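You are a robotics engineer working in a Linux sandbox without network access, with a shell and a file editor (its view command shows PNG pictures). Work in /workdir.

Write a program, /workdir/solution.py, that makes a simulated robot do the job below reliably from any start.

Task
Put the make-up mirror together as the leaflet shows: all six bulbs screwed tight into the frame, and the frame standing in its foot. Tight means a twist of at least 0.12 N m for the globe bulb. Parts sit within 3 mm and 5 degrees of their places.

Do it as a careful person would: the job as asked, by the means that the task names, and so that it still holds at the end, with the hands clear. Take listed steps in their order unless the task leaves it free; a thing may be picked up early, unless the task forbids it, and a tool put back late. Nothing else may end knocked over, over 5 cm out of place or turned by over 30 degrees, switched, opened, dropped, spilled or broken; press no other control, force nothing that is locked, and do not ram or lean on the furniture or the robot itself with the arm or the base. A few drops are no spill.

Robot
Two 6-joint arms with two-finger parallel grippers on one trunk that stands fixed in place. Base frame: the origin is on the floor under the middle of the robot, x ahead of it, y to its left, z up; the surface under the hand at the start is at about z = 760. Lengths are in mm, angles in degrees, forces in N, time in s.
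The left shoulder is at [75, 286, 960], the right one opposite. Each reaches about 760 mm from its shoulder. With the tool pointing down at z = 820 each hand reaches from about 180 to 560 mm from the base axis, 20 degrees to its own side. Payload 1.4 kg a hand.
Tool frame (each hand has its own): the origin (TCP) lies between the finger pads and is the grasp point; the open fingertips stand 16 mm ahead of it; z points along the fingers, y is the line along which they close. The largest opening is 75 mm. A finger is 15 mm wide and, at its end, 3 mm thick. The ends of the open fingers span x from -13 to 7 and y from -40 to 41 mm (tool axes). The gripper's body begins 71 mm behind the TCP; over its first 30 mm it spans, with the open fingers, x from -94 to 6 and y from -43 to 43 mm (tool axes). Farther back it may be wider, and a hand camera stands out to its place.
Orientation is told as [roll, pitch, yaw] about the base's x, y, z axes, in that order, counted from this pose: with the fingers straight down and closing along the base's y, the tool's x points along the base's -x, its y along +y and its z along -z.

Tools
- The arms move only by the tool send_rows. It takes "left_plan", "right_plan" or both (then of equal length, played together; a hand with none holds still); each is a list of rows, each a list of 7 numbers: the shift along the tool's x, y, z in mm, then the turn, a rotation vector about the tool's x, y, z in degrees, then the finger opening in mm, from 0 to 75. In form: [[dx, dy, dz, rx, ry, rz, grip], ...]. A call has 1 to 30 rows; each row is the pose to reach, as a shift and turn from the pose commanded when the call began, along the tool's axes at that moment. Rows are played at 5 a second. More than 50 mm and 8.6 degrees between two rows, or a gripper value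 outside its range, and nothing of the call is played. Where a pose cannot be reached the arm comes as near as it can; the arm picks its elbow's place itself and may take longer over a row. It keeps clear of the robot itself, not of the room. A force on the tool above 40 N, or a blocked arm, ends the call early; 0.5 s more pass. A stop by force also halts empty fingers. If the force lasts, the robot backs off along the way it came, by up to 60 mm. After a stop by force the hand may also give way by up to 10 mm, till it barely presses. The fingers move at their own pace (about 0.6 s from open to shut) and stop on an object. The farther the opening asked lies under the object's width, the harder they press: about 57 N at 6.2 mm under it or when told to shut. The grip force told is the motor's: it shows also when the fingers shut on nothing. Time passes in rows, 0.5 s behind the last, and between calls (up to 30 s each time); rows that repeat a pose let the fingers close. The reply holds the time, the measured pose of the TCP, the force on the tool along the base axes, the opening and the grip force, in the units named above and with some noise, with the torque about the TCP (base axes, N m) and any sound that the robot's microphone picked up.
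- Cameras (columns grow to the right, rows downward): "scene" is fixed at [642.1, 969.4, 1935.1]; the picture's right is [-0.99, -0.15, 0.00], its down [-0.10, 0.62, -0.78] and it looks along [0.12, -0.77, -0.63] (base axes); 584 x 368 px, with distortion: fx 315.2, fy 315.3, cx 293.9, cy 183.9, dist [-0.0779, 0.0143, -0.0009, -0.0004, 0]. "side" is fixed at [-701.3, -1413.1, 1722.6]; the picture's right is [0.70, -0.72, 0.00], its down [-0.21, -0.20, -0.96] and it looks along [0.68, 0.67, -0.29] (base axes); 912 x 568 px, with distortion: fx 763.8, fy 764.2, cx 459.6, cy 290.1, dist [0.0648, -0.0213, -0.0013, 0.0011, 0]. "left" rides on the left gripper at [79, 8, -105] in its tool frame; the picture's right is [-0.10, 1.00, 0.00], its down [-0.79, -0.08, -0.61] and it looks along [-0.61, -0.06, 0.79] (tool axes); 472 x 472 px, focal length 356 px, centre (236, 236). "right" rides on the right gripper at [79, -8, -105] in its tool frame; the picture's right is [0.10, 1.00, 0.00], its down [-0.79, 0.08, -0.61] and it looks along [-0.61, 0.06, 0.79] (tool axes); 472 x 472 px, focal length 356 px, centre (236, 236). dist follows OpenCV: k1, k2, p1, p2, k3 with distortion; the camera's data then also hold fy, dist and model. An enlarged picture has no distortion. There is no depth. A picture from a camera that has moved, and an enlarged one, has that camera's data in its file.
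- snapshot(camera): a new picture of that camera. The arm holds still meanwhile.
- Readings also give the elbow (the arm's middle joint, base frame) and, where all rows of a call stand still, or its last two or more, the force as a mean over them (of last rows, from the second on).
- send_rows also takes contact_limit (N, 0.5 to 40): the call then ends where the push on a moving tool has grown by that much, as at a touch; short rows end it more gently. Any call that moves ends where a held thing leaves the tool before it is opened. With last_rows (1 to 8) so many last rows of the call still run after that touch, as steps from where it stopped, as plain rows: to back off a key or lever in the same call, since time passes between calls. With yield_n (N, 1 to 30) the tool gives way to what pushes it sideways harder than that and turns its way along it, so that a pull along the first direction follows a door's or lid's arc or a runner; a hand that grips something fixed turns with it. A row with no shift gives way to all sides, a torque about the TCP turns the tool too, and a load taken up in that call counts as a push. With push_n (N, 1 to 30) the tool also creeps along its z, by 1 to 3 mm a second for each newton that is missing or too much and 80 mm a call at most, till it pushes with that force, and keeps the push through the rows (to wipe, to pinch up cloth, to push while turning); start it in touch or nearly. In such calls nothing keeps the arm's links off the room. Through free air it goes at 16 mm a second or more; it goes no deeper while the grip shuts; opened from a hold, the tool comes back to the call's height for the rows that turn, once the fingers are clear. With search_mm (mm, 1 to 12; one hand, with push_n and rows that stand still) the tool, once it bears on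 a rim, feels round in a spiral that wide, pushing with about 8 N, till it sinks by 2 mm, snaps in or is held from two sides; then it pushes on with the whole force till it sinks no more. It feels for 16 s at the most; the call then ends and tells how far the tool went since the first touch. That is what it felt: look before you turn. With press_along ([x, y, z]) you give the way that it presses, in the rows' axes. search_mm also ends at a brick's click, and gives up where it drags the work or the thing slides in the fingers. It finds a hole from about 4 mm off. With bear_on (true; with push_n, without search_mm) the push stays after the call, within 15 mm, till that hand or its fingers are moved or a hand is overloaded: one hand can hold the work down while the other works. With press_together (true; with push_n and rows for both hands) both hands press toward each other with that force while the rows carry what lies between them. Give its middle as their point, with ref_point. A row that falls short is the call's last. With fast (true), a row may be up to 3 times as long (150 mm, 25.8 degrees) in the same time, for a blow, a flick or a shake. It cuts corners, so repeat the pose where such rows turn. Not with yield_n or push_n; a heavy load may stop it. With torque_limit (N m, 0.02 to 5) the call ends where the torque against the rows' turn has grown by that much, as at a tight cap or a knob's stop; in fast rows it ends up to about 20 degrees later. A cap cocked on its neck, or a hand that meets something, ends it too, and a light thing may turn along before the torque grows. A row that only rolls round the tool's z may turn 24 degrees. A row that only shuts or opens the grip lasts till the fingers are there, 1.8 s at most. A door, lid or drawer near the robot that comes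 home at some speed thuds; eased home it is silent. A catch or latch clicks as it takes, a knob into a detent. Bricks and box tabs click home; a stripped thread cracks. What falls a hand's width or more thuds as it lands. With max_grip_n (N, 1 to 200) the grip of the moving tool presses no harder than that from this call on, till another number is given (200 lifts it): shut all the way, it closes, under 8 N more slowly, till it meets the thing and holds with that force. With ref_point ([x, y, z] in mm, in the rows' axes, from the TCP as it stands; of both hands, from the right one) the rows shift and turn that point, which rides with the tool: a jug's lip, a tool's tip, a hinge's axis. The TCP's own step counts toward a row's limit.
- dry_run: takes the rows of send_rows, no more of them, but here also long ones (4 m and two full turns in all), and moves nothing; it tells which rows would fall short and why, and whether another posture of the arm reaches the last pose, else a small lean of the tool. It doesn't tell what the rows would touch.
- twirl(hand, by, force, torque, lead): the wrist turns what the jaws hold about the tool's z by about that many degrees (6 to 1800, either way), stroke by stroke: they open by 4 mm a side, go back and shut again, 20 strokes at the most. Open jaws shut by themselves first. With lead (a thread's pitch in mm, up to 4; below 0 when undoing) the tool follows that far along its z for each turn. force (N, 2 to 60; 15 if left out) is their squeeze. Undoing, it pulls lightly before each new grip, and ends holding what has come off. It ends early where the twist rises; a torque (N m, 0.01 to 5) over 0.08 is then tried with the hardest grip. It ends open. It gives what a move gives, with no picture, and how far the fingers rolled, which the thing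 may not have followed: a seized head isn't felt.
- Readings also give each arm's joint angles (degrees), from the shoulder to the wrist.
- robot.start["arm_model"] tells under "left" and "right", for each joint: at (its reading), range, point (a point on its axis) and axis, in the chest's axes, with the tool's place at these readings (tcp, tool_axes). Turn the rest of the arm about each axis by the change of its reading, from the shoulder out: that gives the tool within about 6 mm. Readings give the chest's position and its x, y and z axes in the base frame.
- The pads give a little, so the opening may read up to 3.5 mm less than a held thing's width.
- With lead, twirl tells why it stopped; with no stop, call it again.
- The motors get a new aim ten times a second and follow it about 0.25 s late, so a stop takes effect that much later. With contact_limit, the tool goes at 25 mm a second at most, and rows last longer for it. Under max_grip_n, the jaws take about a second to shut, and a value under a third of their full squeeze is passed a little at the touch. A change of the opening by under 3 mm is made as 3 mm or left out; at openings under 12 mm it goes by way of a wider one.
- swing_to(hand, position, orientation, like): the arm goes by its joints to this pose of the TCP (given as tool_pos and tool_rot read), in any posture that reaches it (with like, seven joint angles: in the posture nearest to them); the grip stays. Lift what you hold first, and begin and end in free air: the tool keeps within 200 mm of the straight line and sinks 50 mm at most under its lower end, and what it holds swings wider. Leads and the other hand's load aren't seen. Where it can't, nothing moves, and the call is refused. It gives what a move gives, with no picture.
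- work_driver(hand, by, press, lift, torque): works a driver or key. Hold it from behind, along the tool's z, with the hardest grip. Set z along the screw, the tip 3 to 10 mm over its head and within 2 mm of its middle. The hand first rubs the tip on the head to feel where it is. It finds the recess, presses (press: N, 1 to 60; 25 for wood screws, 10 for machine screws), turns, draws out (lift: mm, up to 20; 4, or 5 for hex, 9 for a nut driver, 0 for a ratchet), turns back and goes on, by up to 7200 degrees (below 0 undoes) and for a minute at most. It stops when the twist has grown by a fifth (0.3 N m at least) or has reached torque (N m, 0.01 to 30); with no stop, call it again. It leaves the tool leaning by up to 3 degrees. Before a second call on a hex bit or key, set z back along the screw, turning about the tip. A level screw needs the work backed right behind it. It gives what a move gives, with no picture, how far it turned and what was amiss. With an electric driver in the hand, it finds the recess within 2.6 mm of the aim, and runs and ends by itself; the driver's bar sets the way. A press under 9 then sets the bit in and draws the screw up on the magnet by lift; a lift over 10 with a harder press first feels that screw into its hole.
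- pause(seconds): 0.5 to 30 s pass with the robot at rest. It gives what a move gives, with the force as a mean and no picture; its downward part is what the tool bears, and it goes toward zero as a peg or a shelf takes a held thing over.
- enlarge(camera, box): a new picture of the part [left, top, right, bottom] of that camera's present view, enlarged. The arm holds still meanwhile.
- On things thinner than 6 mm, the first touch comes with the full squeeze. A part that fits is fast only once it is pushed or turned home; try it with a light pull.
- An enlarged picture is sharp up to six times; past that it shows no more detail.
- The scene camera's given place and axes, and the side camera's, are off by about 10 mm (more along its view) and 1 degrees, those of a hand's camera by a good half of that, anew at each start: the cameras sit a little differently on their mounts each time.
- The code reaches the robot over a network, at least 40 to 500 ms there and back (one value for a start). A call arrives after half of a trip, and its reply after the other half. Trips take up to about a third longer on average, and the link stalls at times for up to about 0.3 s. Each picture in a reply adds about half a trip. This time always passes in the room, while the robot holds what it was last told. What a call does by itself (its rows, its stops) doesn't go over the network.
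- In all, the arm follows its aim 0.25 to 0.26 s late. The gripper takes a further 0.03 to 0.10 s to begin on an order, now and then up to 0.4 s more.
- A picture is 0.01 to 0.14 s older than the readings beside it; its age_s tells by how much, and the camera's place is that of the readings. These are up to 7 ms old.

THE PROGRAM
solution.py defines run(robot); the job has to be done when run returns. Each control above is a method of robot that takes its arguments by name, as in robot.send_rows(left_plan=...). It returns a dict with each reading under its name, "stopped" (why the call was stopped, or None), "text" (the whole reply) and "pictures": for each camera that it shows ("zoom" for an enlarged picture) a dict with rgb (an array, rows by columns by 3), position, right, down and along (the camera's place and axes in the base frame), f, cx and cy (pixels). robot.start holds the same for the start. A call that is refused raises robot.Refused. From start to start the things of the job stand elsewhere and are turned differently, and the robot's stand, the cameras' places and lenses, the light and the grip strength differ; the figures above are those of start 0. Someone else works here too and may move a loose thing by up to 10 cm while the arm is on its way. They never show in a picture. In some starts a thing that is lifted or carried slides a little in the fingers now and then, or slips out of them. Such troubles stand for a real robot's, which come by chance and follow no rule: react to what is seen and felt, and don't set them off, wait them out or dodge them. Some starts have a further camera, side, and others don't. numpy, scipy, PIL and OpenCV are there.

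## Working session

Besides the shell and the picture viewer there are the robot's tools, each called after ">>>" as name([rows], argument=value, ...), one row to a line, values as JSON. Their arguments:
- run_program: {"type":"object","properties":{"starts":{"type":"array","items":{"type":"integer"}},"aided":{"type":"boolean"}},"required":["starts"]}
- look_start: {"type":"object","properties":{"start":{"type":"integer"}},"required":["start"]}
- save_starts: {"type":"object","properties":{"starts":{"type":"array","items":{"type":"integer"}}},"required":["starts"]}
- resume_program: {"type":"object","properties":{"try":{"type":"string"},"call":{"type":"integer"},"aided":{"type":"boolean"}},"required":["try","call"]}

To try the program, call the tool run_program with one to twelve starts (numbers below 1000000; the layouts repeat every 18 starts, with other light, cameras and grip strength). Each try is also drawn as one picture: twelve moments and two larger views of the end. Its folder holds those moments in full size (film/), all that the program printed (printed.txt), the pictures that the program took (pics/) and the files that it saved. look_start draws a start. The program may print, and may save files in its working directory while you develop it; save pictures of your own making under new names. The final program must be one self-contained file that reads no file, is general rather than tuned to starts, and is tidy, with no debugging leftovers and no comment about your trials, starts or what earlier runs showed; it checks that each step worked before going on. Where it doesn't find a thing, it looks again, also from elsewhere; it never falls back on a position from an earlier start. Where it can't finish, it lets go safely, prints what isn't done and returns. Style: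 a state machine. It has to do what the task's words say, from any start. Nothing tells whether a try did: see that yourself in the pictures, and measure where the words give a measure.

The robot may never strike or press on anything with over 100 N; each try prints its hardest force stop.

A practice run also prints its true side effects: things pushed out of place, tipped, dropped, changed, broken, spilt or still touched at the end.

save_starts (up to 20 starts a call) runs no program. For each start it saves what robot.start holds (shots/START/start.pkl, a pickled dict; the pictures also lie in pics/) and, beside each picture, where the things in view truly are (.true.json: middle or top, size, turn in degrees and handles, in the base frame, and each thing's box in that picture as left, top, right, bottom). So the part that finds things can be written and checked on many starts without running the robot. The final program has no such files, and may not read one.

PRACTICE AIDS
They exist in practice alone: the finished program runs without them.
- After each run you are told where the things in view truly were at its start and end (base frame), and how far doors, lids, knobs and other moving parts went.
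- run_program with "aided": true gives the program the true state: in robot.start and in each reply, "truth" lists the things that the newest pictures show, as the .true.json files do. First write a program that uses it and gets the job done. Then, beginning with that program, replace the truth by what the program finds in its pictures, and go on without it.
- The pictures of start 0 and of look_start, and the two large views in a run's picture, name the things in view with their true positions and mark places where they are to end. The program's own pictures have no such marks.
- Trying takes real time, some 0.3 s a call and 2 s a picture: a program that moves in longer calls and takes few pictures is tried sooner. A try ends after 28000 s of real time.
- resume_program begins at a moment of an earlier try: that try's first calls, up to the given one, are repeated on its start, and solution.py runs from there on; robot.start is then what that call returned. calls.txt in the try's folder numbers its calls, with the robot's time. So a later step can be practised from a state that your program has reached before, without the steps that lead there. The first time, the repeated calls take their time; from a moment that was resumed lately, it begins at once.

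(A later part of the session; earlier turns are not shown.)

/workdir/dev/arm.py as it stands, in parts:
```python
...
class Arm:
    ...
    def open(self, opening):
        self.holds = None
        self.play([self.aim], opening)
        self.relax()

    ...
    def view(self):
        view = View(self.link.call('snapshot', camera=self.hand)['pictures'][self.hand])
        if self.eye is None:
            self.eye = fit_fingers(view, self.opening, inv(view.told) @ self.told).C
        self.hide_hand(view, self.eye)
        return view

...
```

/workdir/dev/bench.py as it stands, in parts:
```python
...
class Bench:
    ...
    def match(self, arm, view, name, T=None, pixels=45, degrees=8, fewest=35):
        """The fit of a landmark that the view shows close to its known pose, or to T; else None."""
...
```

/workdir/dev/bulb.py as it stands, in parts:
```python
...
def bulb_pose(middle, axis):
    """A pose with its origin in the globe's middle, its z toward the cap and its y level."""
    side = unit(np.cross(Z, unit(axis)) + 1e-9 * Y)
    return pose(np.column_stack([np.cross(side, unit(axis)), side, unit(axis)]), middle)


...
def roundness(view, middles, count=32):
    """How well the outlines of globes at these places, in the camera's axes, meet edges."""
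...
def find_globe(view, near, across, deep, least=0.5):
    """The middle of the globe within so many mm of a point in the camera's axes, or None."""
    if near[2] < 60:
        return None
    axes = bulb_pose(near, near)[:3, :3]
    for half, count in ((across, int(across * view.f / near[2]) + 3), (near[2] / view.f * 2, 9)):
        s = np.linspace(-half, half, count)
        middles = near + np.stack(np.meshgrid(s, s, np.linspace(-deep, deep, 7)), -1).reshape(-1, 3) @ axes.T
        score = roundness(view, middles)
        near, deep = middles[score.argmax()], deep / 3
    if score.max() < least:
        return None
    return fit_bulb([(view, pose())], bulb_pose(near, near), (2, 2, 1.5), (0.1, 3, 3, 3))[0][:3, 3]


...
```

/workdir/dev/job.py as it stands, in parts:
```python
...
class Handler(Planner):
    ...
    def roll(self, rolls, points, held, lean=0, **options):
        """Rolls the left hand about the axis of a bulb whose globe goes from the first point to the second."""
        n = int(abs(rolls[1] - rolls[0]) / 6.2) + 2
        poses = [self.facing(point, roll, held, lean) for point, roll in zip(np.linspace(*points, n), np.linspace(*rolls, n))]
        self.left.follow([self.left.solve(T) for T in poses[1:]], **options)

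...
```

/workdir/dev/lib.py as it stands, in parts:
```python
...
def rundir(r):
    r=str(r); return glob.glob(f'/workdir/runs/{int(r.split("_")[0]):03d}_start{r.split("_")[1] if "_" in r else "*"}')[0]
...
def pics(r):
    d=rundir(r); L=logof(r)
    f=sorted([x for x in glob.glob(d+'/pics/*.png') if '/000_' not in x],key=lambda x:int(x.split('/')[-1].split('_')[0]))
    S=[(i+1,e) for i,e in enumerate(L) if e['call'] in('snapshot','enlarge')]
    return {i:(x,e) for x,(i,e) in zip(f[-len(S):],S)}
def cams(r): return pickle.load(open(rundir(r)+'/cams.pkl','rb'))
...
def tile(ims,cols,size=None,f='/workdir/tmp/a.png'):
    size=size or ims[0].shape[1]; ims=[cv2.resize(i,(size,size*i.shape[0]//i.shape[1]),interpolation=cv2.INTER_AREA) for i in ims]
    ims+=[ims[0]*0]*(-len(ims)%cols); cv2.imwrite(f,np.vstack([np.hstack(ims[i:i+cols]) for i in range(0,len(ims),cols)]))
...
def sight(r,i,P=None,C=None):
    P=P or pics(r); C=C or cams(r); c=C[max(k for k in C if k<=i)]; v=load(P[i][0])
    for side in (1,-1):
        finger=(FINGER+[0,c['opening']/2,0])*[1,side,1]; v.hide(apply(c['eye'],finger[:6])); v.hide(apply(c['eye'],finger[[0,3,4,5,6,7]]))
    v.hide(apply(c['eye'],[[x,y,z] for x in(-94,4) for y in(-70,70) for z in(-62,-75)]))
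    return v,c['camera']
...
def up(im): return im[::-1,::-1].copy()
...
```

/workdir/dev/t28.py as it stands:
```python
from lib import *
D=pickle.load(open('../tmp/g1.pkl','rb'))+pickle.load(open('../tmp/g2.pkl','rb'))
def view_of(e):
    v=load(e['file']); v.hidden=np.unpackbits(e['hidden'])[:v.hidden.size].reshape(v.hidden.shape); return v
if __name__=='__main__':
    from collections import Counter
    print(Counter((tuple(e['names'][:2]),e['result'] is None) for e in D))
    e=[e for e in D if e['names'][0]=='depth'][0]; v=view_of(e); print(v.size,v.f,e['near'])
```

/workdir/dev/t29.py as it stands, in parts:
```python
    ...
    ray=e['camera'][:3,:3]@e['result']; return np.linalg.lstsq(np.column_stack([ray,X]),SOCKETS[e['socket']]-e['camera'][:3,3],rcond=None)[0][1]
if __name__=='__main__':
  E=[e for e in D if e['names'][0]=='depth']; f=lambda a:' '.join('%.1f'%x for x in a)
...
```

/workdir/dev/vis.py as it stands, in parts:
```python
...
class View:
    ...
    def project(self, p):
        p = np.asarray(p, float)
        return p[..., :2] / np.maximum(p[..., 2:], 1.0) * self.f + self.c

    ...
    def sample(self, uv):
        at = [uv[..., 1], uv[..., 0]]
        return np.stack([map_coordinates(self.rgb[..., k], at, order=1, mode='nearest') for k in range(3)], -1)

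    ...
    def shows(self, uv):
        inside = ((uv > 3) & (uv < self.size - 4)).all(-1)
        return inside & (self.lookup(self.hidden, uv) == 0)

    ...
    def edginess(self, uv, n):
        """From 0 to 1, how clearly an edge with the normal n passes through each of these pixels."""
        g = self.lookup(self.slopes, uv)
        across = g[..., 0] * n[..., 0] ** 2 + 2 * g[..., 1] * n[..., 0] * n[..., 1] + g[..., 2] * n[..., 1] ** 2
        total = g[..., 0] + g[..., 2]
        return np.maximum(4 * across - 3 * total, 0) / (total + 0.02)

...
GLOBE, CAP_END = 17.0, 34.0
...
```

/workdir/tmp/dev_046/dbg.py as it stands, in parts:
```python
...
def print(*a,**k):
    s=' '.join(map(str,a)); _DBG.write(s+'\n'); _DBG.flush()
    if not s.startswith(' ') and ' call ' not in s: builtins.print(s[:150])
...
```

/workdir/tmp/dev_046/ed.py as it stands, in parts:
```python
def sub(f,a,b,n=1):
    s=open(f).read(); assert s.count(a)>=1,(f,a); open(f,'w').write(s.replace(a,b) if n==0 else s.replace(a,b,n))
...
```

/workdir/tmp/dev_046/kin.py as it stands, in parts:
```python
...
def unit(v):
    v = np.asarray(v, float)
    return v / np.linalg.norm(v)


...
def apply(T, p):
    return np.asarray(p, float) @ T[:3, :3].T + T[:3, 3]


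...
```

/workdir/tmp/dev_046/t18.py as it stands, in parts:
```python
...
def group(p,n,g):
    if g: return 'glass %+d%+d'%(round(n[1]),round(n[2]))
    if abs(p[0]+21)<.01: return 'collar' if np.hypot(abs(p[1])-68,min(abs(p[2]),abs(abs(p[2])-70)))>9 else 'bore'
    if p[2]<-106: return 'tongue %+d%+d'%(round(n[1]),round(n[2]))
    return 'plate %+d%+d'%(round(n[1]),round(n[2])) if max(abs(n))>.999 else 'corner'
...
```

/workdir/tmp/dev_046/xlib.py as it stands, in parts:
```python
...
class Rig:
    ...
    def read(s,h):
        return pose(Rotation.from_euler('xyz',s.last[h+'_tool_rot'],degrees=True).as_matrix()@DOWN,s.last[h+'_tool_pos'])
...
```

```bash
cd /workdir/dev && cat vis.py
```

```text
# ---------------------------------------------------------------- pictures

def colour(name, rgb):
    """How pink, warm or light a colour is, scaled so that the kit's edges make a step of about 1."""
    r, g, b = rgb[..., 0], rgb[..., 1], rgb[..., 2]
    total = r + g + b + 30
    if name == 'pink':
        return (r + b - 2 * g) / total / 0.15
    if name == 'warm':
        return (r - b) / total / 0.18
    return np.log(total) / 0.7


class View:
    """One picture; points are given in its camera's axes (right, down, along)."""

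    def __init__(self, picture):
        self.rgb = cv2.GaussianBlur(np.asarray(picture['rgb'], np.float32), (0, 0), 0.7)
        self.f, self.c = float(picture['f']), np.array([picture['cx'], picture['cy']], float) - 0.5
        axes = np.column_stack([picture[k] for k in ('right', 'down', 'along')])
        self.told = pose(Rotation.from_matrix(axes).as_matrix(), picture['position'])
        self.size = np.array(self.rgb.shape[1::-1])
        self.hidden = np.zeros(self.rgb.shape[:2], np.uint8)

    def project(self, p):
        p = np.asarray(p, float)
        return p[..., :2] / np.maximum(p[..., 2:], 1.0) * self.f + self.c

    def ray(self, uv):
        uv = np.asarray(uv, float)
        d = np.concatenate([(uv - self.c) / self.f, np.ones(uv.shape[:-1] + (1,))], -1)
        return d / np.linalg.norm(d, axis=-1, keepdims=True)

    def sample(self, uv):
        at = [uv[..., 1], uv[..., 0]]
        return np.stack([map_coordinates(self.rgb[..., k], at, order=1, mode='nearest') for k in range(3)], -1)

    def lookup(self, image, uv):
        ij = np.clip(np.round(uv).astype(int), 0, self.size - 1)
        return image[ij[..., 1], ij[..., 0]]

    def shows(self, uv):
        inside = ((uv > 3) & (uv < self.size - 4)).all(-1)
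        return inside & (self.lookup(self.hidden, uv) == 0)

    @cached_property
    def slopes(self):
        """Products of the colour slopes across and down the picture, summed over the colours."""
        width = np.clip(self.f / 700, 1, 2)
        image = cv2.GaussianBlur(np.sqrt(self.rgb + 8), (0, 0), width) * np.float32(width / 8)
        du, dv = cv2.Sobel(image, cv2.CV_32F, 1, 0), cv2.Sobel(image, cv2.CV_32F, 0, 1)
        return np.stack([(du * du).sum(-1), (du * dv).sum(-1), (dv * dv).sum(-1)], -1)

    @cached_property
    def detail(self):
        """From 0 to 1, how much the picture changes round each pixel."""
        energy = self.slopes[..., 0] + self.slopes[..., 2]
        return cv2.GaussianBlur(energy / (energy + 0.1), (0, 0), 1.0)

    def edginess(self, uv, n):
        """From 0 to 1, how clearly an edge with the normal n passes through each of these pixels."""
        g = self.lookup(self.slopes, uv)
        across = g[..., 0] * n[..., 0] ** 2 + 2 * g[..., 1] * n[..., 0] * n[..., 1] + g[..., 2] * n[..., 1] ** 2
        total = g[..., 0] + g[..., 2]
        return np.maximum(4 * across - 3 * total, 0) / (total + 0.02)

    def hide(self, points):
        """Marks the convex hull of these points as covered by something else."""
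        hull = cv2.convexHull(np.clip(self.project(points), -9000, 9000).astype(np.int32))
        cv2.fillConvexPoly(self.hidden, hull, 1)
        cv2.polylines(self.hidden, [hull], True, 1, 7)

    def behind(self, balls):
        """A copy of the view in which these balls (x, y, z, radius) cover what lies behind them."""
        view = copy(self)
        view.hidden = self.hidden.copy()
        for ball in balls[balls[:, 2] > 40]:
            cv2.circle(view.hidden, self.project(ball[:3]).astype(int).tolist(), int(self.f * (ball[3] + 2) / ball[2]) + 2, 1, -1)
        return view


# ---------------------------------------------------------------- edge models

class Edges:
    """Points on a thing's edges, with outward normal and tangent. Where the wall between a
    point and its twin at the back faces the camera, the twin makes the outline."""

    def __init__(self, front, back, normal, tangent, channel, sign):
        self.front, self.back, self.normal, self.tangent = front, back, normal, tangent
        self.channel, self.sign = np.broadcast_to(channel, len(front)), np.broadcast_to(sign, len(front))

    def __add__(self, other):
        return Edges(*[np.concatenate([a, b]) for a, b in zip(vars(self).values(), vars(other).values())])

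    def only(self, keep):
        return Edges(*[a[keep] for a in vars(self).values()])

    def seen_from(self, eye):
        wall = ((eye - self.front) * self.normal).sum(1) > 0
        return np.where(wall[:, None], self.back, self.front), self.normal, self.tangent


def prism(centre, half, radius, axis, front, back, channel, sign, step=4.0):
    """Edges of a rounded rectangle drawn out along an axis; sign tells whether the channel is
    higher (1) or lower (-1) inside it."""
    points, normals = [], []
    for k in range(4):
        n = np.array([np.cos(k * np.pi / 2), np.sin(k * np.pi / 2)])
        t = np.array([-n[1], n[0]])
        out, along = half[k % 2], half[1 - k % 2] - radius
        count = int(2 * along / step)
        for s in (np.arange(count) + 0.5) / max(count, 1) * 2 - 1:
            points.append(n * out + t * s * along)
            normals.append(n)
        count = int(radius * np.pi / 2 / step + 0.5)
        for a in (np.arange(count) + 0.5) / max(count, 1) * np.pi / 2:
            m = n * np.cos(a) + t * np.sin(a)
            points.append(n * (out - radius) + t * along + m * radius)
            normals.append(m)
    points, normals = np.array(points) + centre, np.insert(normals, axis, 0, 1)
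    return Edges(np.insert(points, axis, front, 1), np.insert(points, axis, back, 1), normals,
                 np.cross(np.eye(3)[axis], normals), channel, sign)


def image_edges(view, model, C):
    """The model's points in the camera's axes and in the picture, with their normals there."""
    points, normal, tangent = model.seen_from(inv(C)[:3, 3])
    P = apply(C, points)
    uv = view.project(P)
    t = view.project(P + 0.1 * tangent @ C[:3, :3].T) - uv
    n = np.column_stack([-t[:, 1], t[:, 0]]) / (np.linalg.norm(t, axis=1, keepdims=True) + 1e-12)
    n *= np.sign(((view.project(P + 0.1 * normal @ C[:3, :3].T) - uv) * n).sum(1))[:, None]
    return P, uv, n


def step_strength(model, inner, outer):
    """How well pairs of colours fit the inside and outside of the model's edges."""
    strength = np.zeros(inner.shape[:-1])
    for name in set(model.channel):
        m = model.channel == name
        if name == 'any':
            strength[m] = np.linalg.norm(inner[m] - outer[m], axis=-1) / 90
        else:
            strength[m] = colour(name, inner[m]) - colour(name, outer[m])
    return strength * model.sign.reshape((-1,) + (1,) * (strength.ndim - 1))


def find_edges(view, model, uv, n, reach):
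    """Offsets along the normals n to the nearest fitting edge, and which of them were found."""
    s = np.arange(-reach - 5, reach + 5.01, 0.5)
    profile = view.sample(uv[:, None] + n[:, None] * s[None, :, None])
    strength = step_strength(model, profile[:, 5:-15], profile[:, 15:-5])
    k = np.argmax(np.minimum(strength, 1.3 + 0.1 * strength) * (1 - 0.5 * (s[10:-10] / reach) ** 2), 1)
    i = np.arange(len(k))
    change = profile[i, k + 5] - profile[i, k + 15]
    window = (profile[i[:, None], k[:, None] + np.arange(4, 17)] * change[:, None]).sum(-1)
    slope = window[:, :-2] - window[:, 2:]
    j = np.clip(np.argmax(slope, 1), 1, 9)
    a, b, c = slope[i, j - 1], slope[i, j], slope[i, j + 1]
    offset = s[k + 5 + j] + 0.5 * np.clip(0.5 * (a - c) / np.minimum(a - 2 * b + c, -1e-6), -1, 1)
    found = (strength[i, k] > 0.22) & (b >= a) & (b >= c) & view.shows(uv + n * offset[:, None])
    return offset, found


class Fit:
    """A model's pose C in the camera's axes; share of its visible edge points that the picture
    bears out, their count, and the covariance of turn (degrees) and shift (mm)."""

    def __init__(self, C, share, count, covariance):
        self.C, self.share, self.count, self.covariance = C, share, count, covariance


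def refine(views, model, C, reaches=(10, 7, 5, 3, 2), spread=(8, 30), expected=None):
    """Fits the model's pose to the edges in pictures taken from one place."""
    expected = C if expected is None else expected
    prior = np.diag(1 / np.repeat(np.asarray(spread, float), 3) ** 2)
    for reach in reaches:
        rows, offsets, visible = [], [], 0
        for view in views:
            P, uv, n = image_edges(view, model, C)
            offset, found = find_edges(view, model, uv, n, reach)
            shown = view.shows(uv) & (P[:, 2] > 20)
            g = np.column_stack([n, -(n * P[:, :2]).sum(1) / P[:, 2]]) * view.f / P[:, 2:]
            rows.append(np.hstack([np.cross(P - C[:3, 3], g) * np.pi / 180, g])[found & shown])
            offsets.append(offset[found & shown])
            visible += shown.sum()
        J, r = np.vstack(rows), np.concatenate(offsets)
        back = difference(expected, C)
        x = np.zeros(6)
        for scale in (1, 0.6, 0.4, 0.3, 0.3):
            w = 1 / (1 + ((r - J @ x) / (scale * reach)) ** 2) ** 2
            H = J.T @ (J * w[:, None]) + prior
            x = np.linalg.solve(H, J.T @ (w * r) + prior @ back)
        C = moved(C, x)
    count = int((abs(r - J @ x) < 1.2).sum())
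    return Fit(C, count / max(visible, 1), count, np.linalg.inv(H))


def edge_score(view, model, C, shifts, gap=3):
    """How well the model's outline, moved by each of the shifts in the picture, meets edges."""
    _, uv, n = image_edges(view, model, C)
    score = np.zeros(len(shifts))
    for name in set(model.channel):
        m = model.channel == name
        image = cv2.GaussianBlur(colour(name, view.rgb), (0, 0), gap / 2)
        at = uv[m] + shifts[:, None]
        step = (view.lookup(image, at - gap * n[m]) - view.lookup(image, at + gap * n[m])) * model.sign[m]
        score += ((np.clip(step, -0.1, 0.5) - 0.1) * view.shows(at)).sum(1)
    return score


def spot(view, camera, model, T, reach, yaws):
    """The pose, slid from T over the table by up to reach and turned by one of the yaws, at which
    the model's coloured outline best meets edges."""
    model = model.only(model.channel != 'light')
    model = model.only(np.arange(len(model.front)) % (len(model.front) // 60) == 0)
    image = cv2.GaussianBlur(colour(model.channel[0], view.rgb), (0, 0), 2.5)
    grid = np.arange(-reach, reach + 1, 5.0)
    slides = np.stack(np.meshgrid(grid, grid, 0), -1).reshape(-1, 3)
    best = []
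    for yaw in yaws:
        turned = moved(T, np.array([0, 0, yaw, 0, 0, 0]))
        P, _, n = image_edges(view, model, inv(camera) @ turned)
        uv = view.project(P + (slides @ camera[:3, :3])[:, None])
        step = (view.lookup(image, uv - 6 * n) - view.lookup(image, uv + 6 * n)) * model.sign
        score = ((np.clip(step, -0.1, 0.6) - 0.15) * view.shows(uv)).sum(1)
        best.append((score.max(), shifted(turned, slides[score.argmax()])))
    return max(best, key=lambda b: b[0])[1]


def locate(view, model, C, pixels=45, degrees=8):
    """Finds a model whose pose in the camera's axes is known to so many pixels and degrees."""
    grid = np.arange(-pixels, pixels + 1, 3.0)
    shifts = np.stack(np.meshgrid(grid, grid), -1).reshape(-1, 2)
    sparse = model.only(np.arange(len(model.front)) % 2 == 0)
    starts = []
    for roll in (-6, -3, 0, 3, 6) if degrees > 1 else (-1.5, 0, 1.5):
        turned = pose(rot(C[:3, 3], roll)) @ C
        score = edge_score(view, sparse, turned, shifts)
        middle = np.clip(image_edges(view, sparse, turned)[1].mean(0), 0, view.size)
        swing = np.cross(view.ray(middle), view.ray(middle + shifts[score.argmax()]))
        starts.append((score.max(), pose(from_rotvec(np.degrees(swing))) @ turned))
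    starts.sort(key=lambda s: -s[0])
    return max((refine([view], model, C0, spread=(degrees, 30), expected=C) for _, C0 in starts[:2]), key=lambda fit: fit.count)


# ---------------------------------------------------------------- the kit

TABLE_Z, BOARD_Z = 760.0, 769.0
FOOT_HEIGHT = 32.0
FACE_X, MOUTH_X, TONGUE_END = -8.0, -21.0, -150.0
SOCKETS = [np.array([MOUTH_X, y, z]) for z in (-70.0, 0.0, 70.0) for y in (68.0, -68.0)]
GLOBE, CAP_END = 17.0, 34.0


def frame_edges():
    """The frame in its own axes: x into the sockets, z from the tongue to the top."""
    plate = prism((0, 0), (90, 105), 17, 0, -7.2, 7.2, 'pink', 1)
    tongue = prism((0, -135.5), (24.8, 15), 0, 0, -5.4, 5.4, 'pink', 1)
    edges = (plate.only((plate.normal[:, 2] > -0.5) | (abs(plate.front[:, 1]) > 36))
             + tongue.only(tongue.normal[:, 2] < 0.5)
             + prism((0, 0), (47.5, 91.3), 0, 0, -8.7, -8.7, 'pink', -1))
    for _, y, z in SOCKETS:
        edges += prism((y, z), (11.1, 11.1), 11.1, 0, MOUTH_X, FACE_X, 'pink', -1)
        edges += prism((y, z), (6.6, 6.6), 6.6, 0, MOUTH_X, MOUTH_X, 'light', -1, step=3)
    return edges


def foot_edges():
    """The foot, with its origin under the middle of the slot, which runs along y."""
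    return (prism((0, 0), (45, 70), 0, 2, FOOT_HEIGHT - 0.5, 0.5, 'pink', 1, step=3)
            + prism((0, 0), (6.4, 25.4), 0, 2, FOOT_HEIGHT - 1, FOOT_HEIGHT - 1, 'light', -1, step=2))


def tray_edges():
    edges = prism((0, 0), (64.1, 94.4), 0, 2, 18, 0, 'warm', -1)
    for x in (-35, 35):
        for y in (-65, 0, 65):
            edges += prism((x, y), (6.6, 6.6), 6.6, 2, 18, 18, 'light', -1, step=2.5)
    return edges


def finger_edges(opening):
    """The outline of both fingers' ends as the hand's camera sees it, in the tool's axes."""
    corners = np.array([[-43.2, 1.5, -26], [-8.2, -0.2, 14.4], [3.5, 0.4, 17], [5, 2.6, 16.3], [4.9, 7.6, -11]])
    outward = np.array([[-0.5, -1, 0.5], [0, -1, 0.3], [0.5, 0, 1], [0.2, 1, 0.2]])
    points, normals, tangents = [], [], []
    for side in ([1, 1, 1], [1, -1, 1]):
        for a, b, n, count in zip(corners, corners[1:], outward, (24, 6, 3, 18)):
            for t in np.arange(1, count + 1) / (count + 1):
                points.append((a + (b - a) * t + [0, opening / 2, 0]) * side)
                normals.append(n * side)
                tangents.append(unit(b - a) * side)
    return Edges(np.array(points), np.array(points), np.array(normals), np.array(tangents), 'light', -1)


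FRAME, FOOT, TRAY = frame_edges(), foot_edges(), tray_edges()
MODELS = {'frame': FRAME, 'foot': FOOT, 'tray': TRAY}


def fit_fingers(view, opening, C):
    """The tool's true pose in the camera's axes, from the fingers in the picture; C is the told one."""
    model = finger_edges(opening)
    grid = np.arange(-36, 36.1, 2.0)
    shifts = np.stack(np.meshgrid(grid, grid), -1).reshape(-1, 2)
    starts = []
    for depth in range(104, 162, 2):
        trial = pose(C[:3, :3], (0, 0, depth))
        score = edge_score(view, model, trial, shifts, gap=2)
        shift = shifts[score.argmax()] * trial[2, 3] / view.f
        starts.append((score.max(), pose(p=(*shift, 0)) @ trial))
    return refine([view], model, max(starts, key=lambda s: s[0])[1], (5, 4, 3, 2, 2), (0.4, 30), C)
```

```bash
cd /workdir/dev && for d in ../runs/046_start* ../runs/049_start25; do echo $d; grep -E "picked|bulb \[" $d/dbg.txt | sed -E 's/.*(#[0-9]+) picked (\[[^]]*\]).*/\n\1 P\2/; s/.*hold (\[[^]]*\]).*/\1/' | tr '\n' ' ' | sed 's/ #/\n#/g' | sed -E 's/ +/ /g; s/\[ /[/g' | grep '\] \[' | cut -c1-190; done
```

```text
../runs/046_start20
#216 P[-1.28 -0.2 4.97] [-1.12 0.01 4.42] [-0.99 0.1 4.14] [-0.52 -0.21 4.31] [-0.28 -0.27 4.11] [-0.61 -0.41 4.16] [-0.53 -0.28 3.95] 
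#396 P[-5.04 -0.1 4.07] [-5.21 0.3 3.49] [-4.95 0.26 3.09] [-4.76 0.1 3.24] [-5.32 0.1 3.49] [-5.96 0.13 4.18] [-5.2 0.17 2.83] 
#574 P[-0.61 -0.21 6.79] [-0.66 -0.3 6.5 ] [-0.59 0.36 6.83] 
../runs/046_start23
#250 P[-4.03 -0.13 4.65] [-3.72 -0.22 3.79] [-3.71 -0.33 3.9 ] [-3.76 -0.19 3.86] [-3.93 -0.17 3.86] 
#440 P[-2.37 0.01 4.87] [-2.32 -0.62 4.59] [-2.47 -0.62 4.58] [-2.48 -0.46 4.49] [-2.54 -0.57 4.59] [-2.62 -0.51 4.65] [-2.21 -0.4 4.19] 
#775 P[-1.27 -0.16 7.36] [-1.44 -0.28 7.86] [-1.42 -0.58 7.66] [-1.19 -0.13 7.4 ] 
#974 P[-2.69 -0.24 8.63] [-0.57 -0.07 5.34] [-0.77 0.2 4.89] [-0.75 0.28 4.79] 
#1140 P[-2.72 -0.19 6.5 ] [-0.11 -0.13 6.14] [-0.08 -0.21 6.1 ] [-0.01 -0.13 5.89] [0.02 -0.17 6.1 ] [0.45 -0.48 6.05] 
#1316 P[-5.02 -0.01 8.33] [-4.15 -0.31 10.7 ] [-5.49 -0.29 12.88] [-5.35 -0.87 13.03] [-5.28 -0.53 12.47] [-5.7 -0.3 12.27] 
../runs/046_start24
#656 P[-3.44 -0.37 7.2 ] [-1.8 -0.07 7.87] [-1.63 0.11 7.65] [-1.48 -0.1 7.57] [-1.8 0.16 7.73] [-1.6 -0.03 7.7 ] 
../runs/046_start25
#265 P[-1.4 0.02 5.88] [-0.67 -0.33 4.46] [-0.56 -0.23 4.29] [-0.58 -0.38 4.38] [-0.23 -0.3 4.03] 
#435 P[-6.77 -0.05 7.1 ] [-6.67 0.01 6.66] [-6.44 0.03 6.69] [-6.63 0.07 6.7 ] [-7.17 -0.15 7.14] 
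#636 P[-2.92 -0.19 6.03] [-2.19 -0.27 4.35] [-2.06 -0.18 4.32] [-2.22 -0.29 4.62] [-2.56 -0.07 4.69] [-1.93 -0.05 4.13] 
#803 P[-0.05 -0.26 5.92] [-0.9 -0.47 6.75] [-0.66 -0.63 6.8 ] [-0.22 -0.56 6.3 ] [-0.53 -0.36 6.69] [-0.68 -0.24 6.76] 
#1383 P[-1.37 -0.32 6.97] [-0.5 -0.01 6.48] [-0.7 0.07 6.57] [-0.74 -0.4 6.29] 
#1589 P[-1.95 -0.24 5.19] [-1.26 0.15 5.18] [-1.21 -0.22 3.99] [-0.84 0.2 3.87] [-0.63 -0.04 3.55] [-0.51 -0.42 3.86] 
#1785 P[0.43 -0.23 3.53] [0.22 -0.35 4.18] [0.98 -0.25 3.4 ] [0.7 0.29 3.05] 
../runs/046_start36
#235 P[-5.42 -0.06 8.3 ] [-4.4 -0.02 6.25] [-4.44 -0.12 6.37] [-4.42 -0.07 6.21] [-4.45 -0.08 6.32] [-4.53 -0.01 6.34] 
#462 P[-6.19 -0.09 7.58] [-5.58 0.07 6.72] [-5.96 0.19 6.58] [-5.66 0.18 6.15] 
#626 P[-3.19 0.12 3.91] [-3.03 0.34 4.35] [-3.08 0.14 3.58] [-2.31 0.07 3.29] [-2.42 -0.36 3.21] 
#857 P[-1.81 -0.15 6.54] [-0.69 0. 5.29] [-0.82 0.11 5.23] [-0.52 -0.07 5.56] [-0.72 0.07 5.58] [-0.67 0.05 5.49] [-0.82 0.05 5.61] [-0.73 -0.08 5.82] [-0.71 -0.08 5.46] [-1.01 0.13 5.83] [-
#1012 P[-3.41 0.03 6.94] [-2.3 0.29 6.02] [-2.27 0.32 5.56] [-2.56 0.44 6.07] [-2.3 0.2 5.92] 
#1184 P[1.86 0.13 2.11] [2.6 0.18 1.28] [1.92 0.2 1.58] [2.16 0.02 1.45] [2.4 0.18 1.09] 
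#1372 P[0.1 -0.14 5.94] [0.62 -0.14 4.86] [-1.36 -0.54 7.92] [0.52 -0.21 5.12] [-0.89 -0.31 7.23] [-6.25 -1.9 16.01] [-3.33 -1.03 11.23] [-0.53 -0.55 7.3 ] [0.72 -0.32 5.15] [-0.46 -0.37 6.6
../runs/046_start37
#293 P[3.08 -0.15 -0.01] [3.31 -0.41 -0.7 ] [3.36 -0.4 -0.76] [3.21 -0.11 -0.7 ] [3.7 -0.28 -0.8 ] [3.63 -0.26 -0.84] 
#459 P[-4.79 -0.12 9.45] [-3.38 -0.19 7.31] [-3.62 0.21 7.24] [-4.34 0.11 7.79] [-4.3 -0.17 7.75] 
#597 P[-5.77 -0.18 6.26] [-5.42 0.05 5.77] [-5.42 0.22 5.73] [-5.59 -0.15 6.34] [-5.94 0.05 6.31] 
#747 P[0.66 -0.41 2.61] [1.47 0.08 1.38] [1.57 -0.02 1.52] [1.71 -0.09 1.74] [1.38 0.2 1.85] [0.88 0.23 2.37] 
#1008 P[-1.28 -0.23 5.62] [-0.7 -0.37 4.26] [-0.24 -0.59 4.41] [-0.81 -0.43 4.12] [-0.57 -0.21 4.08] [-0.8 -0.4 4.14] 
#1188 P[-2.15 -0.25 2.68] [-1.7 -0.41 1.87] [-3.13 -1. 4.25] [-3.24 -0.67 3.99] [-5.26 -0.86 6.88] [-5.19 -1.04 6.94] [-4.35 -0.73 5.62] [-5.46 -0.89 7.11] [-2.28 -0.37 2.88] [-3.16 -0.44 3.
../runs/049_start25
#15 P[-3.56 -0.71 9.94] [-1.63 -0.55 7.32] [-1.51 0.01 6.76] [-1.92 -0.13 6.79] 
#255 P[-6.95 -0.87 13.61] [-0.89 -0.48 6.9 ] [-0.64 -0.09 6.88] [-0.63 -0.41 6.68] 
#420 P[-1.83 -0.37 5.94] [-1.18 -0.2 5.87] [-1.44 -0.28 5.64] [-1.75 -0.33 5.9 ] 
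#617 P[-1.32 -0.24 7.17] [-0.58 -0.04 6.1 ] [0.79 -0.02 4.57] [0.01 -0.03 5.83] [-0.54 -0.28 6.03] [0.06 -0.18 5.23] [-0.37 -0.27 5.81] 
#813 P[-3.09 -0.14 6.13] [-2.83 -0.18 6.3 ] [-2.23 -0.23 5.39] [-3.49 -0.54 6.95] [-3.58 -0.47 7.04] [-3.49 -0.57 6.79] [-3.05 -0.03 6.49] 
```

```bash
cd /workdir/dev && cat > t38.py <<'E'
from lib import *
cases=[('49_25',181),('49_25',255),('46_37',164),('46_25',136),('46_24',64),('46_25',60),('46_23',64),('46_23',1316)]
ims=[]
for r,i in cases:
    P=pics(r);C=cams(r); v,cam=sight(r,i,P,C); c=C[i]
    near=apply(c['eye'],[-2,0,5.5]); axes=bulb_pose(near,near)[:3,:3]; s=np.linspace(-9,9,37); out=[]
    best=[]
    for d in range(-12,21,2):
        m=near+np.stack(np.meshgrid(s,s,[d]),-1).reshape(-1,3)@axes.T; sc=roundness(v,m); out.append(sc.max()); best.append(m[sc.argmax()])
    print(r,i,np.array(out))
    im=cv2.resize(v.rgb.astype(np.uint8)[:,:,::-1],None,fx=4,fy=4,interpolation=cv2.INTER_CUBIC); 
    uv=(v.project(near)*4).astype(int); a=im[max(uv[1]-260,0):uv[1]+260,uv[0]-260:uv[0]+260].copy()
    for m,col in((best[6],(0,255,0)),(best[int(np.argmax(out))],(0,0,255))):
        cv2.circle(im,tuple((v.project(m)*4+1.5).astype(int)),int(4*v.f*17/np.sqrt(m@m-289)),col,1,cv2.LINE_AA)
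    ims+=[up(im[max(uv[1]-260,0):uv[1]+260,uv[0]-260:uv[0]+260])]
tile(ims,4,440)
E
python3 t38.py
```

```text
49_25 181 [0.54 0.53 0.64 0.7  0.69 0.71 0.66 0.63 0.63 0.67 0.68 0.71 0.71 0.69 0.71 0.66 0.66]
49_25 255 [0.5  0.49 0.47 0.5  0.51 0.59 0.63 0.64 0.64 0.67 0.72 0.7  0.71 0.74 0.68 0.63 0.65]
46_37 164 [0.39 0.42 0.41 0.42 0.43 0.42 0.45 0.44 0.48 0.46 0.49 0.46 0.46 0.51 0.48 0.51 0.5 ]
46_25 136 [0.41 0.43 0.45 0.51 0.52 0.5  0.62 0.71 0.71 0.8  0.83 0.88 0.87 0.83 0.72 0.68 0.51]
46_24 64 [0.61 0.59 0.61 0.66 0.66 0.66 0.7  0.73 0.79 0.74 0.73 0.7  0.62 0.63 0.57 0.59 0.58]
46_25 60 [0.57 0.61 0.59 0.58 0.62 0.63 0.6  0.64 0.65 0.7  0.69 0.64 0.61 0.6  0.59 0.62 0.62]
46_23 64 [0.48 0.51 0.48 0.47 0.51 0.51 0.51 0.56 0.69 0.78 0.79 0.79 0.76 0.72 0.68 0.61 0.63]
46_23 1316 [0.42 0.43 0.48 0.54 0.6  0.66 0.8  0.87 0.92 0.9  0.76 0.69 0.61 0.61 0.63 0.6  0.61]
```

View /workdir/tmp/a.png

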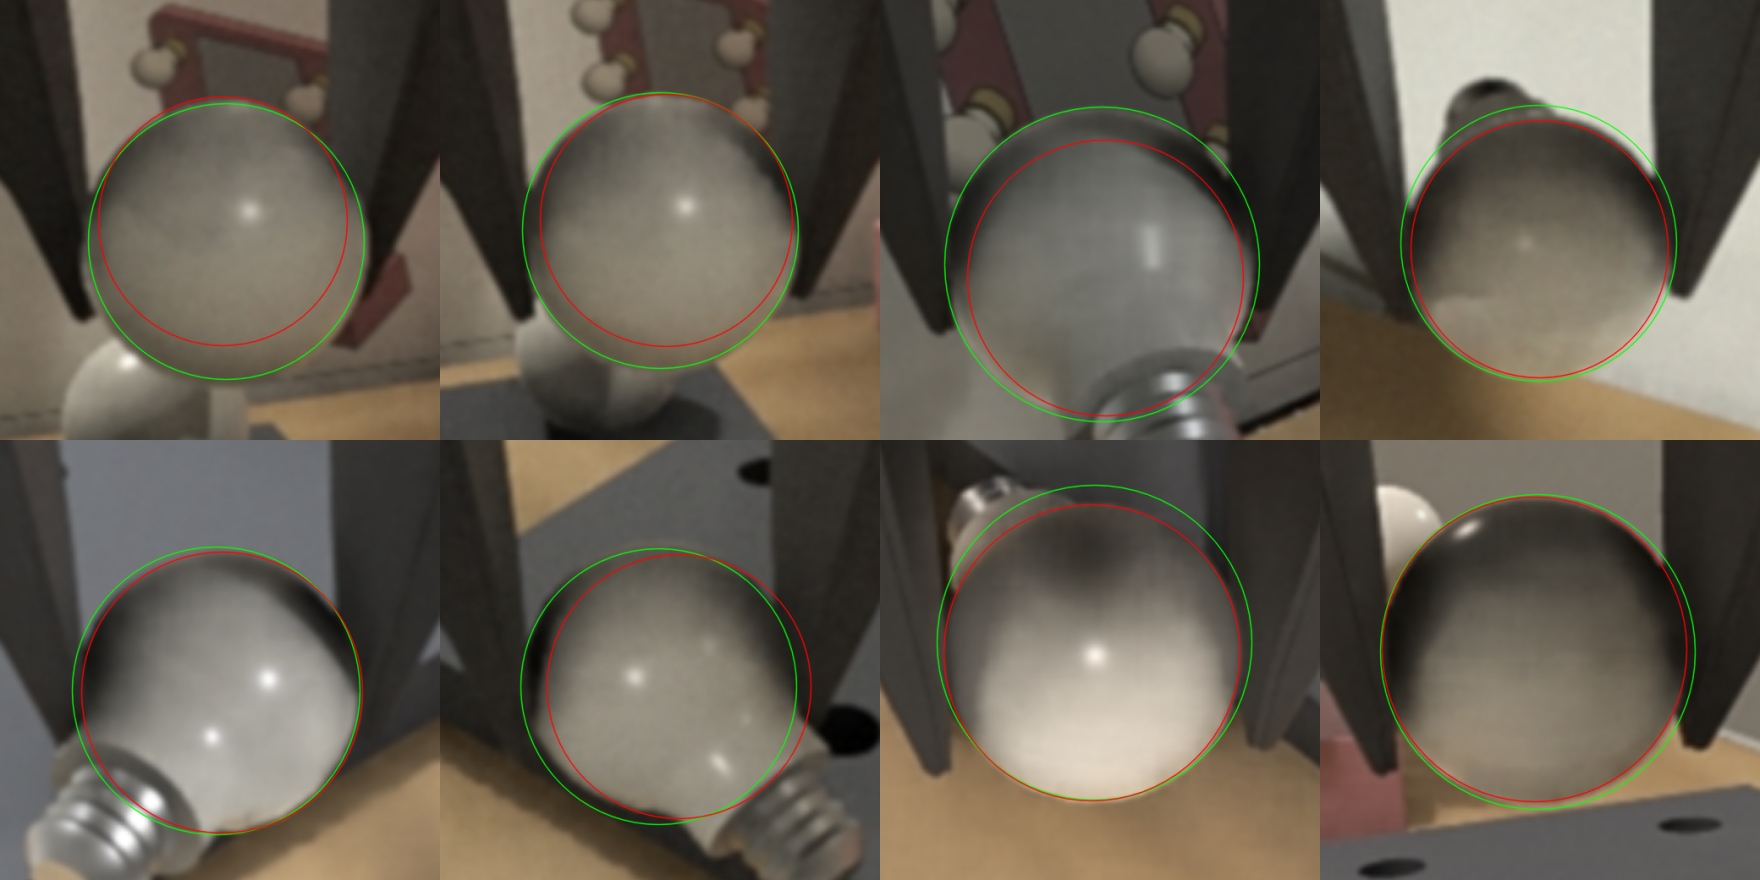

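```bash
cd /workdir/dev && cat > t39.py <<'E'
from lib import *
import re
import lib
def mk(pen,gap):
    def roundness(view, middles, count=32):
        distance = np.linalg.norm(middles, axis=1)[:, None, None]
        toward = middles[:, None] / distance
        side = np.cross(toward, Y)
        side /= np.linalg.norm(side, axis=-1, keepdims=True)
        a = np.arange(count)[:, None] * 2 * np.pi / count
        rim = (np.cos(a) * side + np.sin(a) * np.cross(toward, side)) * GLOBE / np.sqrt(1 - (GLOBE / distance) ** 2)
        uv = view.project(middles[:, None] + rim)
        t = np.roll(uv, -1, 1) - np.roll(uv, 1, 1)
        n = t[..., ::-1] * [1, -1] / (np.linalg.norm(t, axis=-1, keepdims=True) + 1e-9)
        shown = view.shows(uv)
        sg=np.sign(((uv-uv.mean(1,keepdims=True))*n).sum(-1,keepdims=True))
        e=view.edginess(uv, n)-pen*view.edginess(uv+gap*n*sg,n)
        return (e * shown).sum(1) / np.maximum(shown.sum(1), 0.6 * count)
    return roundness
def cases():
    out=[]
    for r in ['46_20','46_23','46_24','46_25','46_36','46_37','49_25','39_18','39_19','39_21','39_22']:
        T=open(rundir(r)+'/dbg.txt').read().split('\n'); P=pics(r); C=cams(r)
        blocks=[]
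        for l in T:
            m=re.match(r'\s+#(\d+) picked',l)
            if m: blocks.append([int(m.group(1)),[],[]])
            m=re.match(r'\s+#(\d+) bulb .* hold \[([^]]*)\]',l)
            if m and blocks: blocks[-1][1].append([float(x) for x in m.group(2).split()]); blocks[-1][2].append(int(m.group(1)))
        for i,H,I in blocks:
            if len(H)>=3 and np.std(H[:4],0).max()<0.9:
                h=np.median(H[:4],0)
                for k in sorted(C):
                    if i<=k<=I[:4][-1] and C[k]['hand']=='left': out.append((r,k,sight(r,k,P,C)[0],C[k]['eye'],h))
    return out
if __name__=='__main__':
    CS=cases(); print(len(CS))
    for pen,gap in ((0,4),(0.3,4),(0.5,4),(0.7,4),(0.5,3),(0.5,5),(0.7,5),(1,4)):
        lib.roundness=mk(pen,gap); E=[]
        for r,k,v,eye,h in CS:
            for d in (-4,4):
                t=apply(eye,h); m=find_globe(v,t+unit(t)*d,9,8,0.0); e=m-t
                E.append((e@unit(t),np.linalg.norm(np.cross(e,unit(t))),lib.roundness(v,m[None])[0]))
        E=np.array(E); print(pen,gap,'range',np.percentile(E[:,0],[0,2,10,50,90,98,100]),'across',np.percentile(E[:,1],[50,90,98,100]),'score',np.percentile(E[:,2],[0,2,10,50]),flush=True)
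E
time python3 t39.py
```

```text
243
0 4 range [-5.7  -2.1  -1.65 -0.21  1.96  4.74 10.36] across [0.29 0.6  0.93 4.37] score [0.43 0.58 0.67 0.8 ]
0.3 4 range [-3.94 -2.22 -1.77 -0.43  1.65  2.47 12.17] across [0.28 0.54 0.74 1.96] score [0.42 0.54 0.64 0.76]
0.5 4 range [-5.68 -2.33 -1.78 -0.44  1.52  2.19 12.17] across [0.27 0.53 0.74 1.97] score [0.38 0.52 0.62 0.73]
0.7 4 range [-5.86 -2.49 -1.87 -0.47  1.47  2.01  5.21] across [0.27 0.54 0.78 1.97] score [0.34 0.48 0.58 0.7 ]
0.5 3 range [-5.   -2.66 -2.02 -0.73  1.31  1.95 11.14] across [0.27 0.54 0.86 1.97] score [0.35 0.46 0.56 0.67]
0.5 5 range [-6.16 -2.27 -1.7  -0.36  1.7   2.6   4.97] across [0.28 0.57 0.72 1.95] score [0.42 0.54 0.61 0.73]
0.7 5 range [-6.16 -2.32 -1.71 -0.41  1.69  2.74  4.97] across [0.28 0.57 0.79 1.95] score [0.39 0.5  0.59 0.7 ]
1 4 range [-6.58 -3.49 -1.93 -0.55  1.34  2.    5.21] across [0.27 0.53 0.8  1.96] score [0.3  0.44 0.54 0.67]
real	3m30.409s
user	3m28.867s
sys	0m1.496s
```

```bash
cd /workdir/dev && cat ed.py && python3 - <<'E'
exec(open('ed.py').read())
sub('bulb.py','''def roundness(view, middles, count=32):
    """How well the outlines of globes at these places, in the camera's axes, meet edges."""
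''','''def roundness(view, middles, count=32, beyond=0):
    """How well the outlines of globes at these places, in the camera's axes, meet edges; or the
    circles so many pixels beyond them."""
''')
sub('bulb.py','''    rim = (np.cos(a) * side + np.sin(a) * np.cross(toward, side)) * GLOBE / np.sqrt(1 - (GLOBE / distance) ** 2)
    uv = view.project(middles[:, None] + rim)
''','''    radius = GLOBE / np.sqrt(1 - (GLOBE / distance) ** 2) + beyond * distance / view.f
    uv = view.project(middles[:, None] + radius * (np.cos(a) * side + np.sin(a) * np.cross(toward, side)))
''')
sub('bulb.py','''        score = roundness(view, middles)
        near, deep = middles[score.argmax()], deep / 3
    if score.max() < least:
''','''        score = roundness(view, middles) - 0.7 * roundness(view, middles, beyond=5)     # shading is no outline
        near, deep = middles[score.argmax()], deep / 3
    if roundness(view, near[None])[0] < least:
''')
E
cat > t40.py <<'E'
from t28 import *
import random
random.seed(1); S=[e for e in D if e['names'][0]=='globe']; S=[e for e in S if e['result'] is None]+random.sample(S,250)
E=[];miss=0
for e in S:
    m=find_globe(view_of(e),e['near'],e['across'],e['deep'])
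    if m is None or e['result'] is None: print(e['run'],e['i'],m,e['result']); continue
    d=m-e['result']; u=unit(m); E.append((d@u,np.linalg.norm(np.cross(d,u))))
E=np.array(E); print(np.percentile(E,[0,2,10,50,90,98,100],axis=0).T)
E
python3 t40.py
```

```text
def sub(f,a,b,n=1):
    s=open(f).read(); assert s.count(a)>=1,(f,a); open(f,'w').write(s.replace(a,b) if n==0 else s.replace(a,b,n))
def cut(f,a,z,new):
    s=open(f).read(); i=s.index(a); j=s.index(z,i) if z else len(s); open(f,'w').write(s[:i]+new+s[j:])
46_25 464 None None
46_25 464 None None
[[-10.64  -2.25  -0.13   0.     0.15   0.44   2.  ]
 [  0.     0.     0.     0.01   0.05   0.34   1.36]]
```

```bash
cd /workdir/dev && ./mk.sh dbg.py dbg2.py && df -h /workdir | tail -1 && du -sh ../runs
```

```text
/dev/vda        252G  4.2G   77G   6% /
2.6G	../runs
```

>>> run_program(starts=[26,27,28,29,30,31])

```text
start 26: the program ran to its end; ended at 2488 s after 1359 calls; force stops 1, the hardest at 40 N; side effects: none; picture: runs/050_start26/film.png
truly, at the start (base frame, mm): pink mirror frame middle [415.0, -308.0, 818.0], turned 180.0 degrees; globe bulb middle [282.0, 199.0, 780.0], turned -170.0 degrees; globe bulb middle [363.0, 37.0, 783.0], turned -8.0 degrees; globe bulb middle [355.0, -28.0, 786.0], turned 176.0 degrees; globe bulb middle [328.0, 128.0, 785.0], turned 9.0 degrees; globe bulb middle [459.0, 319.0, 786.0], turned 29.0 degrees; globe bulb middle [293.0, -99.0, 785.0], turned -60.0 degrees; mirror kit board middle [415.0, -70.0, 782.0], turned -90.0 degrees; pink mirror foot middle [475.0, -70.0, 785.0], turned -90.0 degrees; mirror kit leaflet middle [643.0, -70.0, 893.0], turned -90.0 degrees
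truly, at the end (base frame, mm): pink mirror frame middle [463.0, -70.0, 904.0], turned -89.0 degrees; globe bulb middle [433.0, -139.0, 996.0], turned -89.0 degrees; globe bulb middle [430.0, -3.0, 996.0], turned -87.0 degrees; globe bulb middle [435.0, -3.0, 856.0], turned -89.0 degrees; globe bulb middle [433.0, -3.0, 926.0], turned -88.0 degrees; globe bulb middle [438.0, -139.0, 856.0], turned -88.0 degrees; globe bulb middle [435.0, -139.0, 926.0], turned -89.0 degrees; pink mirror foot middle [473.0, -70.0, 785.0], turned -89.0 degrees; mirror kit board middle [415.0, -70.0, 782.0], turned -90.0 degrees
move_bulb: stopped in row 1 (left hand): the force on the tool passed its limit at 40 N (the readings are from after the stop); the commanded pose is 
The mirror stands in its foot, with all six bulbs tight.

start 27: the program ran to its end; ended at 2228 s after 1321 calls; force stops 0; side effects: none; picture: runs/050_start27/film.png
truly, at the start (base frame, mm): pink mirror frame middle [415.0, -258.0, 818.0], turned 180.0 degrees; globe bulb middle [491.0, 96.0, 783.0], turned 50.0 degrees; globe bulb middle [312.0, 133.0, 783.0], turned -84.0 degrees; globe bulb middle [466.0, 340.0, 786.0], turned -136.0 degrees; globe bulb middle [312.0, -26.0, 785.0], turned -61.0 degrees; globe bulb middle [326.0, 307.0, 783.0], turned 62.0 degrees; globe bulb middle [344.0, 71.0, 786.0], turned 170.0 degrees; mirror kit board middle [415.0, -20.0, 782.0], turned -90.0 degrees; pink mirror foot middle [475.0, -20.0, 785.0], turned -90.0 degrees; mirror kit leaflet middle [643.0, -20.0, 893.0], turned -90.0 degrees
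truly, at the end (base frame, mm): pink mirror frame middle [464.0, -20.0, 904.0], turned -90.0 degrees; globe bulb middle [438.0, -88.0, 856.0], turned -89.0 degrees; globe bulb middle [438.0, 48.0, 856.0], turned -90.0 degrees; globe bulb middle [435.0, 48.0, 926.0], turned -90.0 degrees; globe bulb middle [433.0, 48.0, 996.0], turned -90.0 degrees; globe bulb middle [436.0, -88.0, 926.0], turned 69.0 degrees; globe bulb middle [433.0, -88.0, 996.0], turned -90.0 degrees
The mirror stands in its foot, with all six bulbs tight.

start 28: the program ran to its end; ended at 3193 s after 1907 calls; force stops 0; side effects: none; picture: runs/050_start28/film.png
truly, at the start (base frame, mm): pink mirror frame middle [565.0, -258.0, 818.0], turned 180.0 degrees; globe bulb middle [631.0, 321.0, 783.0], turned -30.0 degrees; globe bulb middle [519.0, 362.0, 783.0], turned 111.0 degrees; globe bulb middle [452.0, 229.0, 783.0], turned 9.0 degrees; globe bulb middle [469.0, -94.0, 786.0], turned -114.0 degrees; globe bulb middle [422.0, 84.0, 774.0], turned -121.0 degrees; globe bulb middle [481.0, 282.0, 786.0], turned -15.0 degrees
truly, at the end (base frame, mm): pink mirror frame middle [615.0, -16.0, 904.0], turned -91.0 degrees; globe bulb middle [585.0, 53.0, 996.0], turned -90.0 degrees; globe bulb middle [582.0, -83.0, 996.0], turned -91.0 degrees; globe bulb middle [587.0, -83.0, 856.0], turned -90.0 degrees; globe bulb middle [590.0, 53.0, 856.0], turned -91.0 degrees; globe bulb middle [584.0, -83.0, 926.0], turned -90.0 degrees; globe bulb middle [588.0, 53.0, 926.0], turned -92.0 degrees
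screw: the bulb is not where it should be
try_bulb: the thread does not catch
The mirror stands in its foot, with all six bulbs tight.

start 29: the program ran to its end; ended at 2387 s after 1456 calls; force stops 0; side effects: none; picture: runs/050_start29/film.png
truly, at the start (base frame, mm): pink mirror frame middle [415.0, -208.0, 818.0], turned 180.0 degrees; globe bulb middle [525.0, 333.0, 783.0], turned 24.0 degrees; globe bulb middle [498.0, 395.0, 783.0], turned -99.0 degrees; globe bulb middle [409.0, 398.0, 785.0], turned -84.0 degrees; globe bulb middle [299.0, 353.0, 785.0], turned -98.0 degrees; globe bulb middle [331.0, 168.0, 785.0], turned 10.0 degrees; globe bulb middle [362.0, 72.0, 786.0], turned 133.0 degrees; mirror kit board middle [415.0, 30.0, 782.0], turned -90.0 degrees; pink mirror foot middle [475.0, 30.0, 785.0], turned -90.0 degrees; mirror kit leaflet middle [643.0, 30.0, 893.0], turned -90.0 degrees
truly, at the end (base frame, mm): pink mirror frame middle [464.0, 29.0, 904.0], turned -89.0 degrees; globe bulb middle [431.0, 96.0, 996.0], turned -90.0 degrees; globe bulb middle [439.0, -40.0, 856.0], turned -88.0 degrees; globe bulb middle [437.0, -40.0, 926.0], turned -87.0 degrees; globe bulb middle [433.0, 96.0, 926.0], turned -81.0 degrees; globe bulb middle [434.0, -40.0, 996.0], turned -87.0 degrees; globe bulb middle [436.0, 96.0, 856.0], turned -85.0 degrees; mirror kit board middle [415.0, 30.0, 782.0], turned -90.0 degrees
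The mirror stands in its foot, with all six bulbs tight.

start 30: the program ran to its end; ended at 2334 s after 1390 calls; force stops 0; side effects: none; picture: runs/050_start30/film.png
truly, at the start (base frame, mm): pink mirror frame middle [415.0, -258.0, 818.0], turned 180.0 degrees; globe bulb middle [362.0, 70.0, 783.0], turned -7.0 degrees; globe bulb middle [316.0, 270.0, 783.0], turned 87.0 degrees; globe bulb middle [380.0, -14.0, 786.0], turned 138.0 degrees; globe bulb middle [365.0, -77.0, 786.0], turned 48.0 degrees; globe bulb middle [430.0, 94.0, 789.0], turned -68.0 degrees; globe bulb middle [460.0, 364.0, 786.0], turned 135.0 degrees; mirror kit board middle [415.0, -20.0, 782.0], turned -90.0 degrees; pink mirror foot middle [475.0, -20.0, 785.0], turned -90.0 degrees; mirror kit leaflet middle [643.0, -20.0, 893.0], turned -90.0 degrees
truly, at the end (base frame, mm): pink mirror frame middle [462.0, -21.0, 904.0], turned -88.0 degrees; globe bulb middle [434.0, 46.0, 856.0], turned -87.0 degrees; globe bulb middle [434.0, -90.0, 996.0], turned -86.0 degrees; globe bulb middle [429.0, 46.0, 996.0], turned -86.0 degrees; globe bulb middle [431.0, 46.0, 926.0], turned -88.0 degrees; globe bulb middle [439.0, -90.0, 856.0], turned -86.0 degrees; globe bulb middle [437.0, -90.0, 926.0], turned -88.0 degrees
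start_bulb: the frame is not where it was
The mirror stands in its foot, with all six bulbs tight.

start 31: the program ran to its end; ended at 2621 s after 1398 calls; force stops 0; side effects: none; picture: runs/050_start31/film.png
truly, at the start (base frame, mm): pink mirror frame middle [515.0, -208.0, 818.0], turned 180.0 degrees; globe bulb middle [504.0, 7.0, 783.0], turned 37.0 degrees; globe bulb middle [482.0, 380.0, 783.0], turned 2.0 degrees; globe bulb middle [393.0, 88.0, 786.0], turned 93.0 degrees; globe bulb middle [430.0, 285.0, 786.0], turned -16.0 degrees; globe bulb middle [427.0, 194.0, 783.0], turned -76.0 degrees; globe bulb middle [482.0, 87.0, 785.0], turned 64.0 degrees; mirror kit board middle [515.0, 30.0, 782.0], turned -90.0 degrees; pink mirror foot middle [575.0, 30.0, 785.0], turned -90.0 degrees
truly, at the end (base frame, mm): pink mirror frame middle [563.0, 30.0, 904.0], turned -90.0 degrees; globe bulb middle [534.0, -38.0, 926.0], turned -89.0 degrees; globe bulb middle [537.0, 98.0, 856.0], turned -88.0 degrees; globe bulb middle [534.0, 98.0, 926.0], turned -89.0 degrees; globe bulb middle [537.0, -38.0, 856.0], turned -91.0 degrees; globe bulb middle [532.0, 98.0, 996.0], turned -90.0 degrees; globe bulb middle [532.0, -38.0, 996.0], turned -88.0 degrees
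The mirror stands in its foot, with all six bulbs tight.
```

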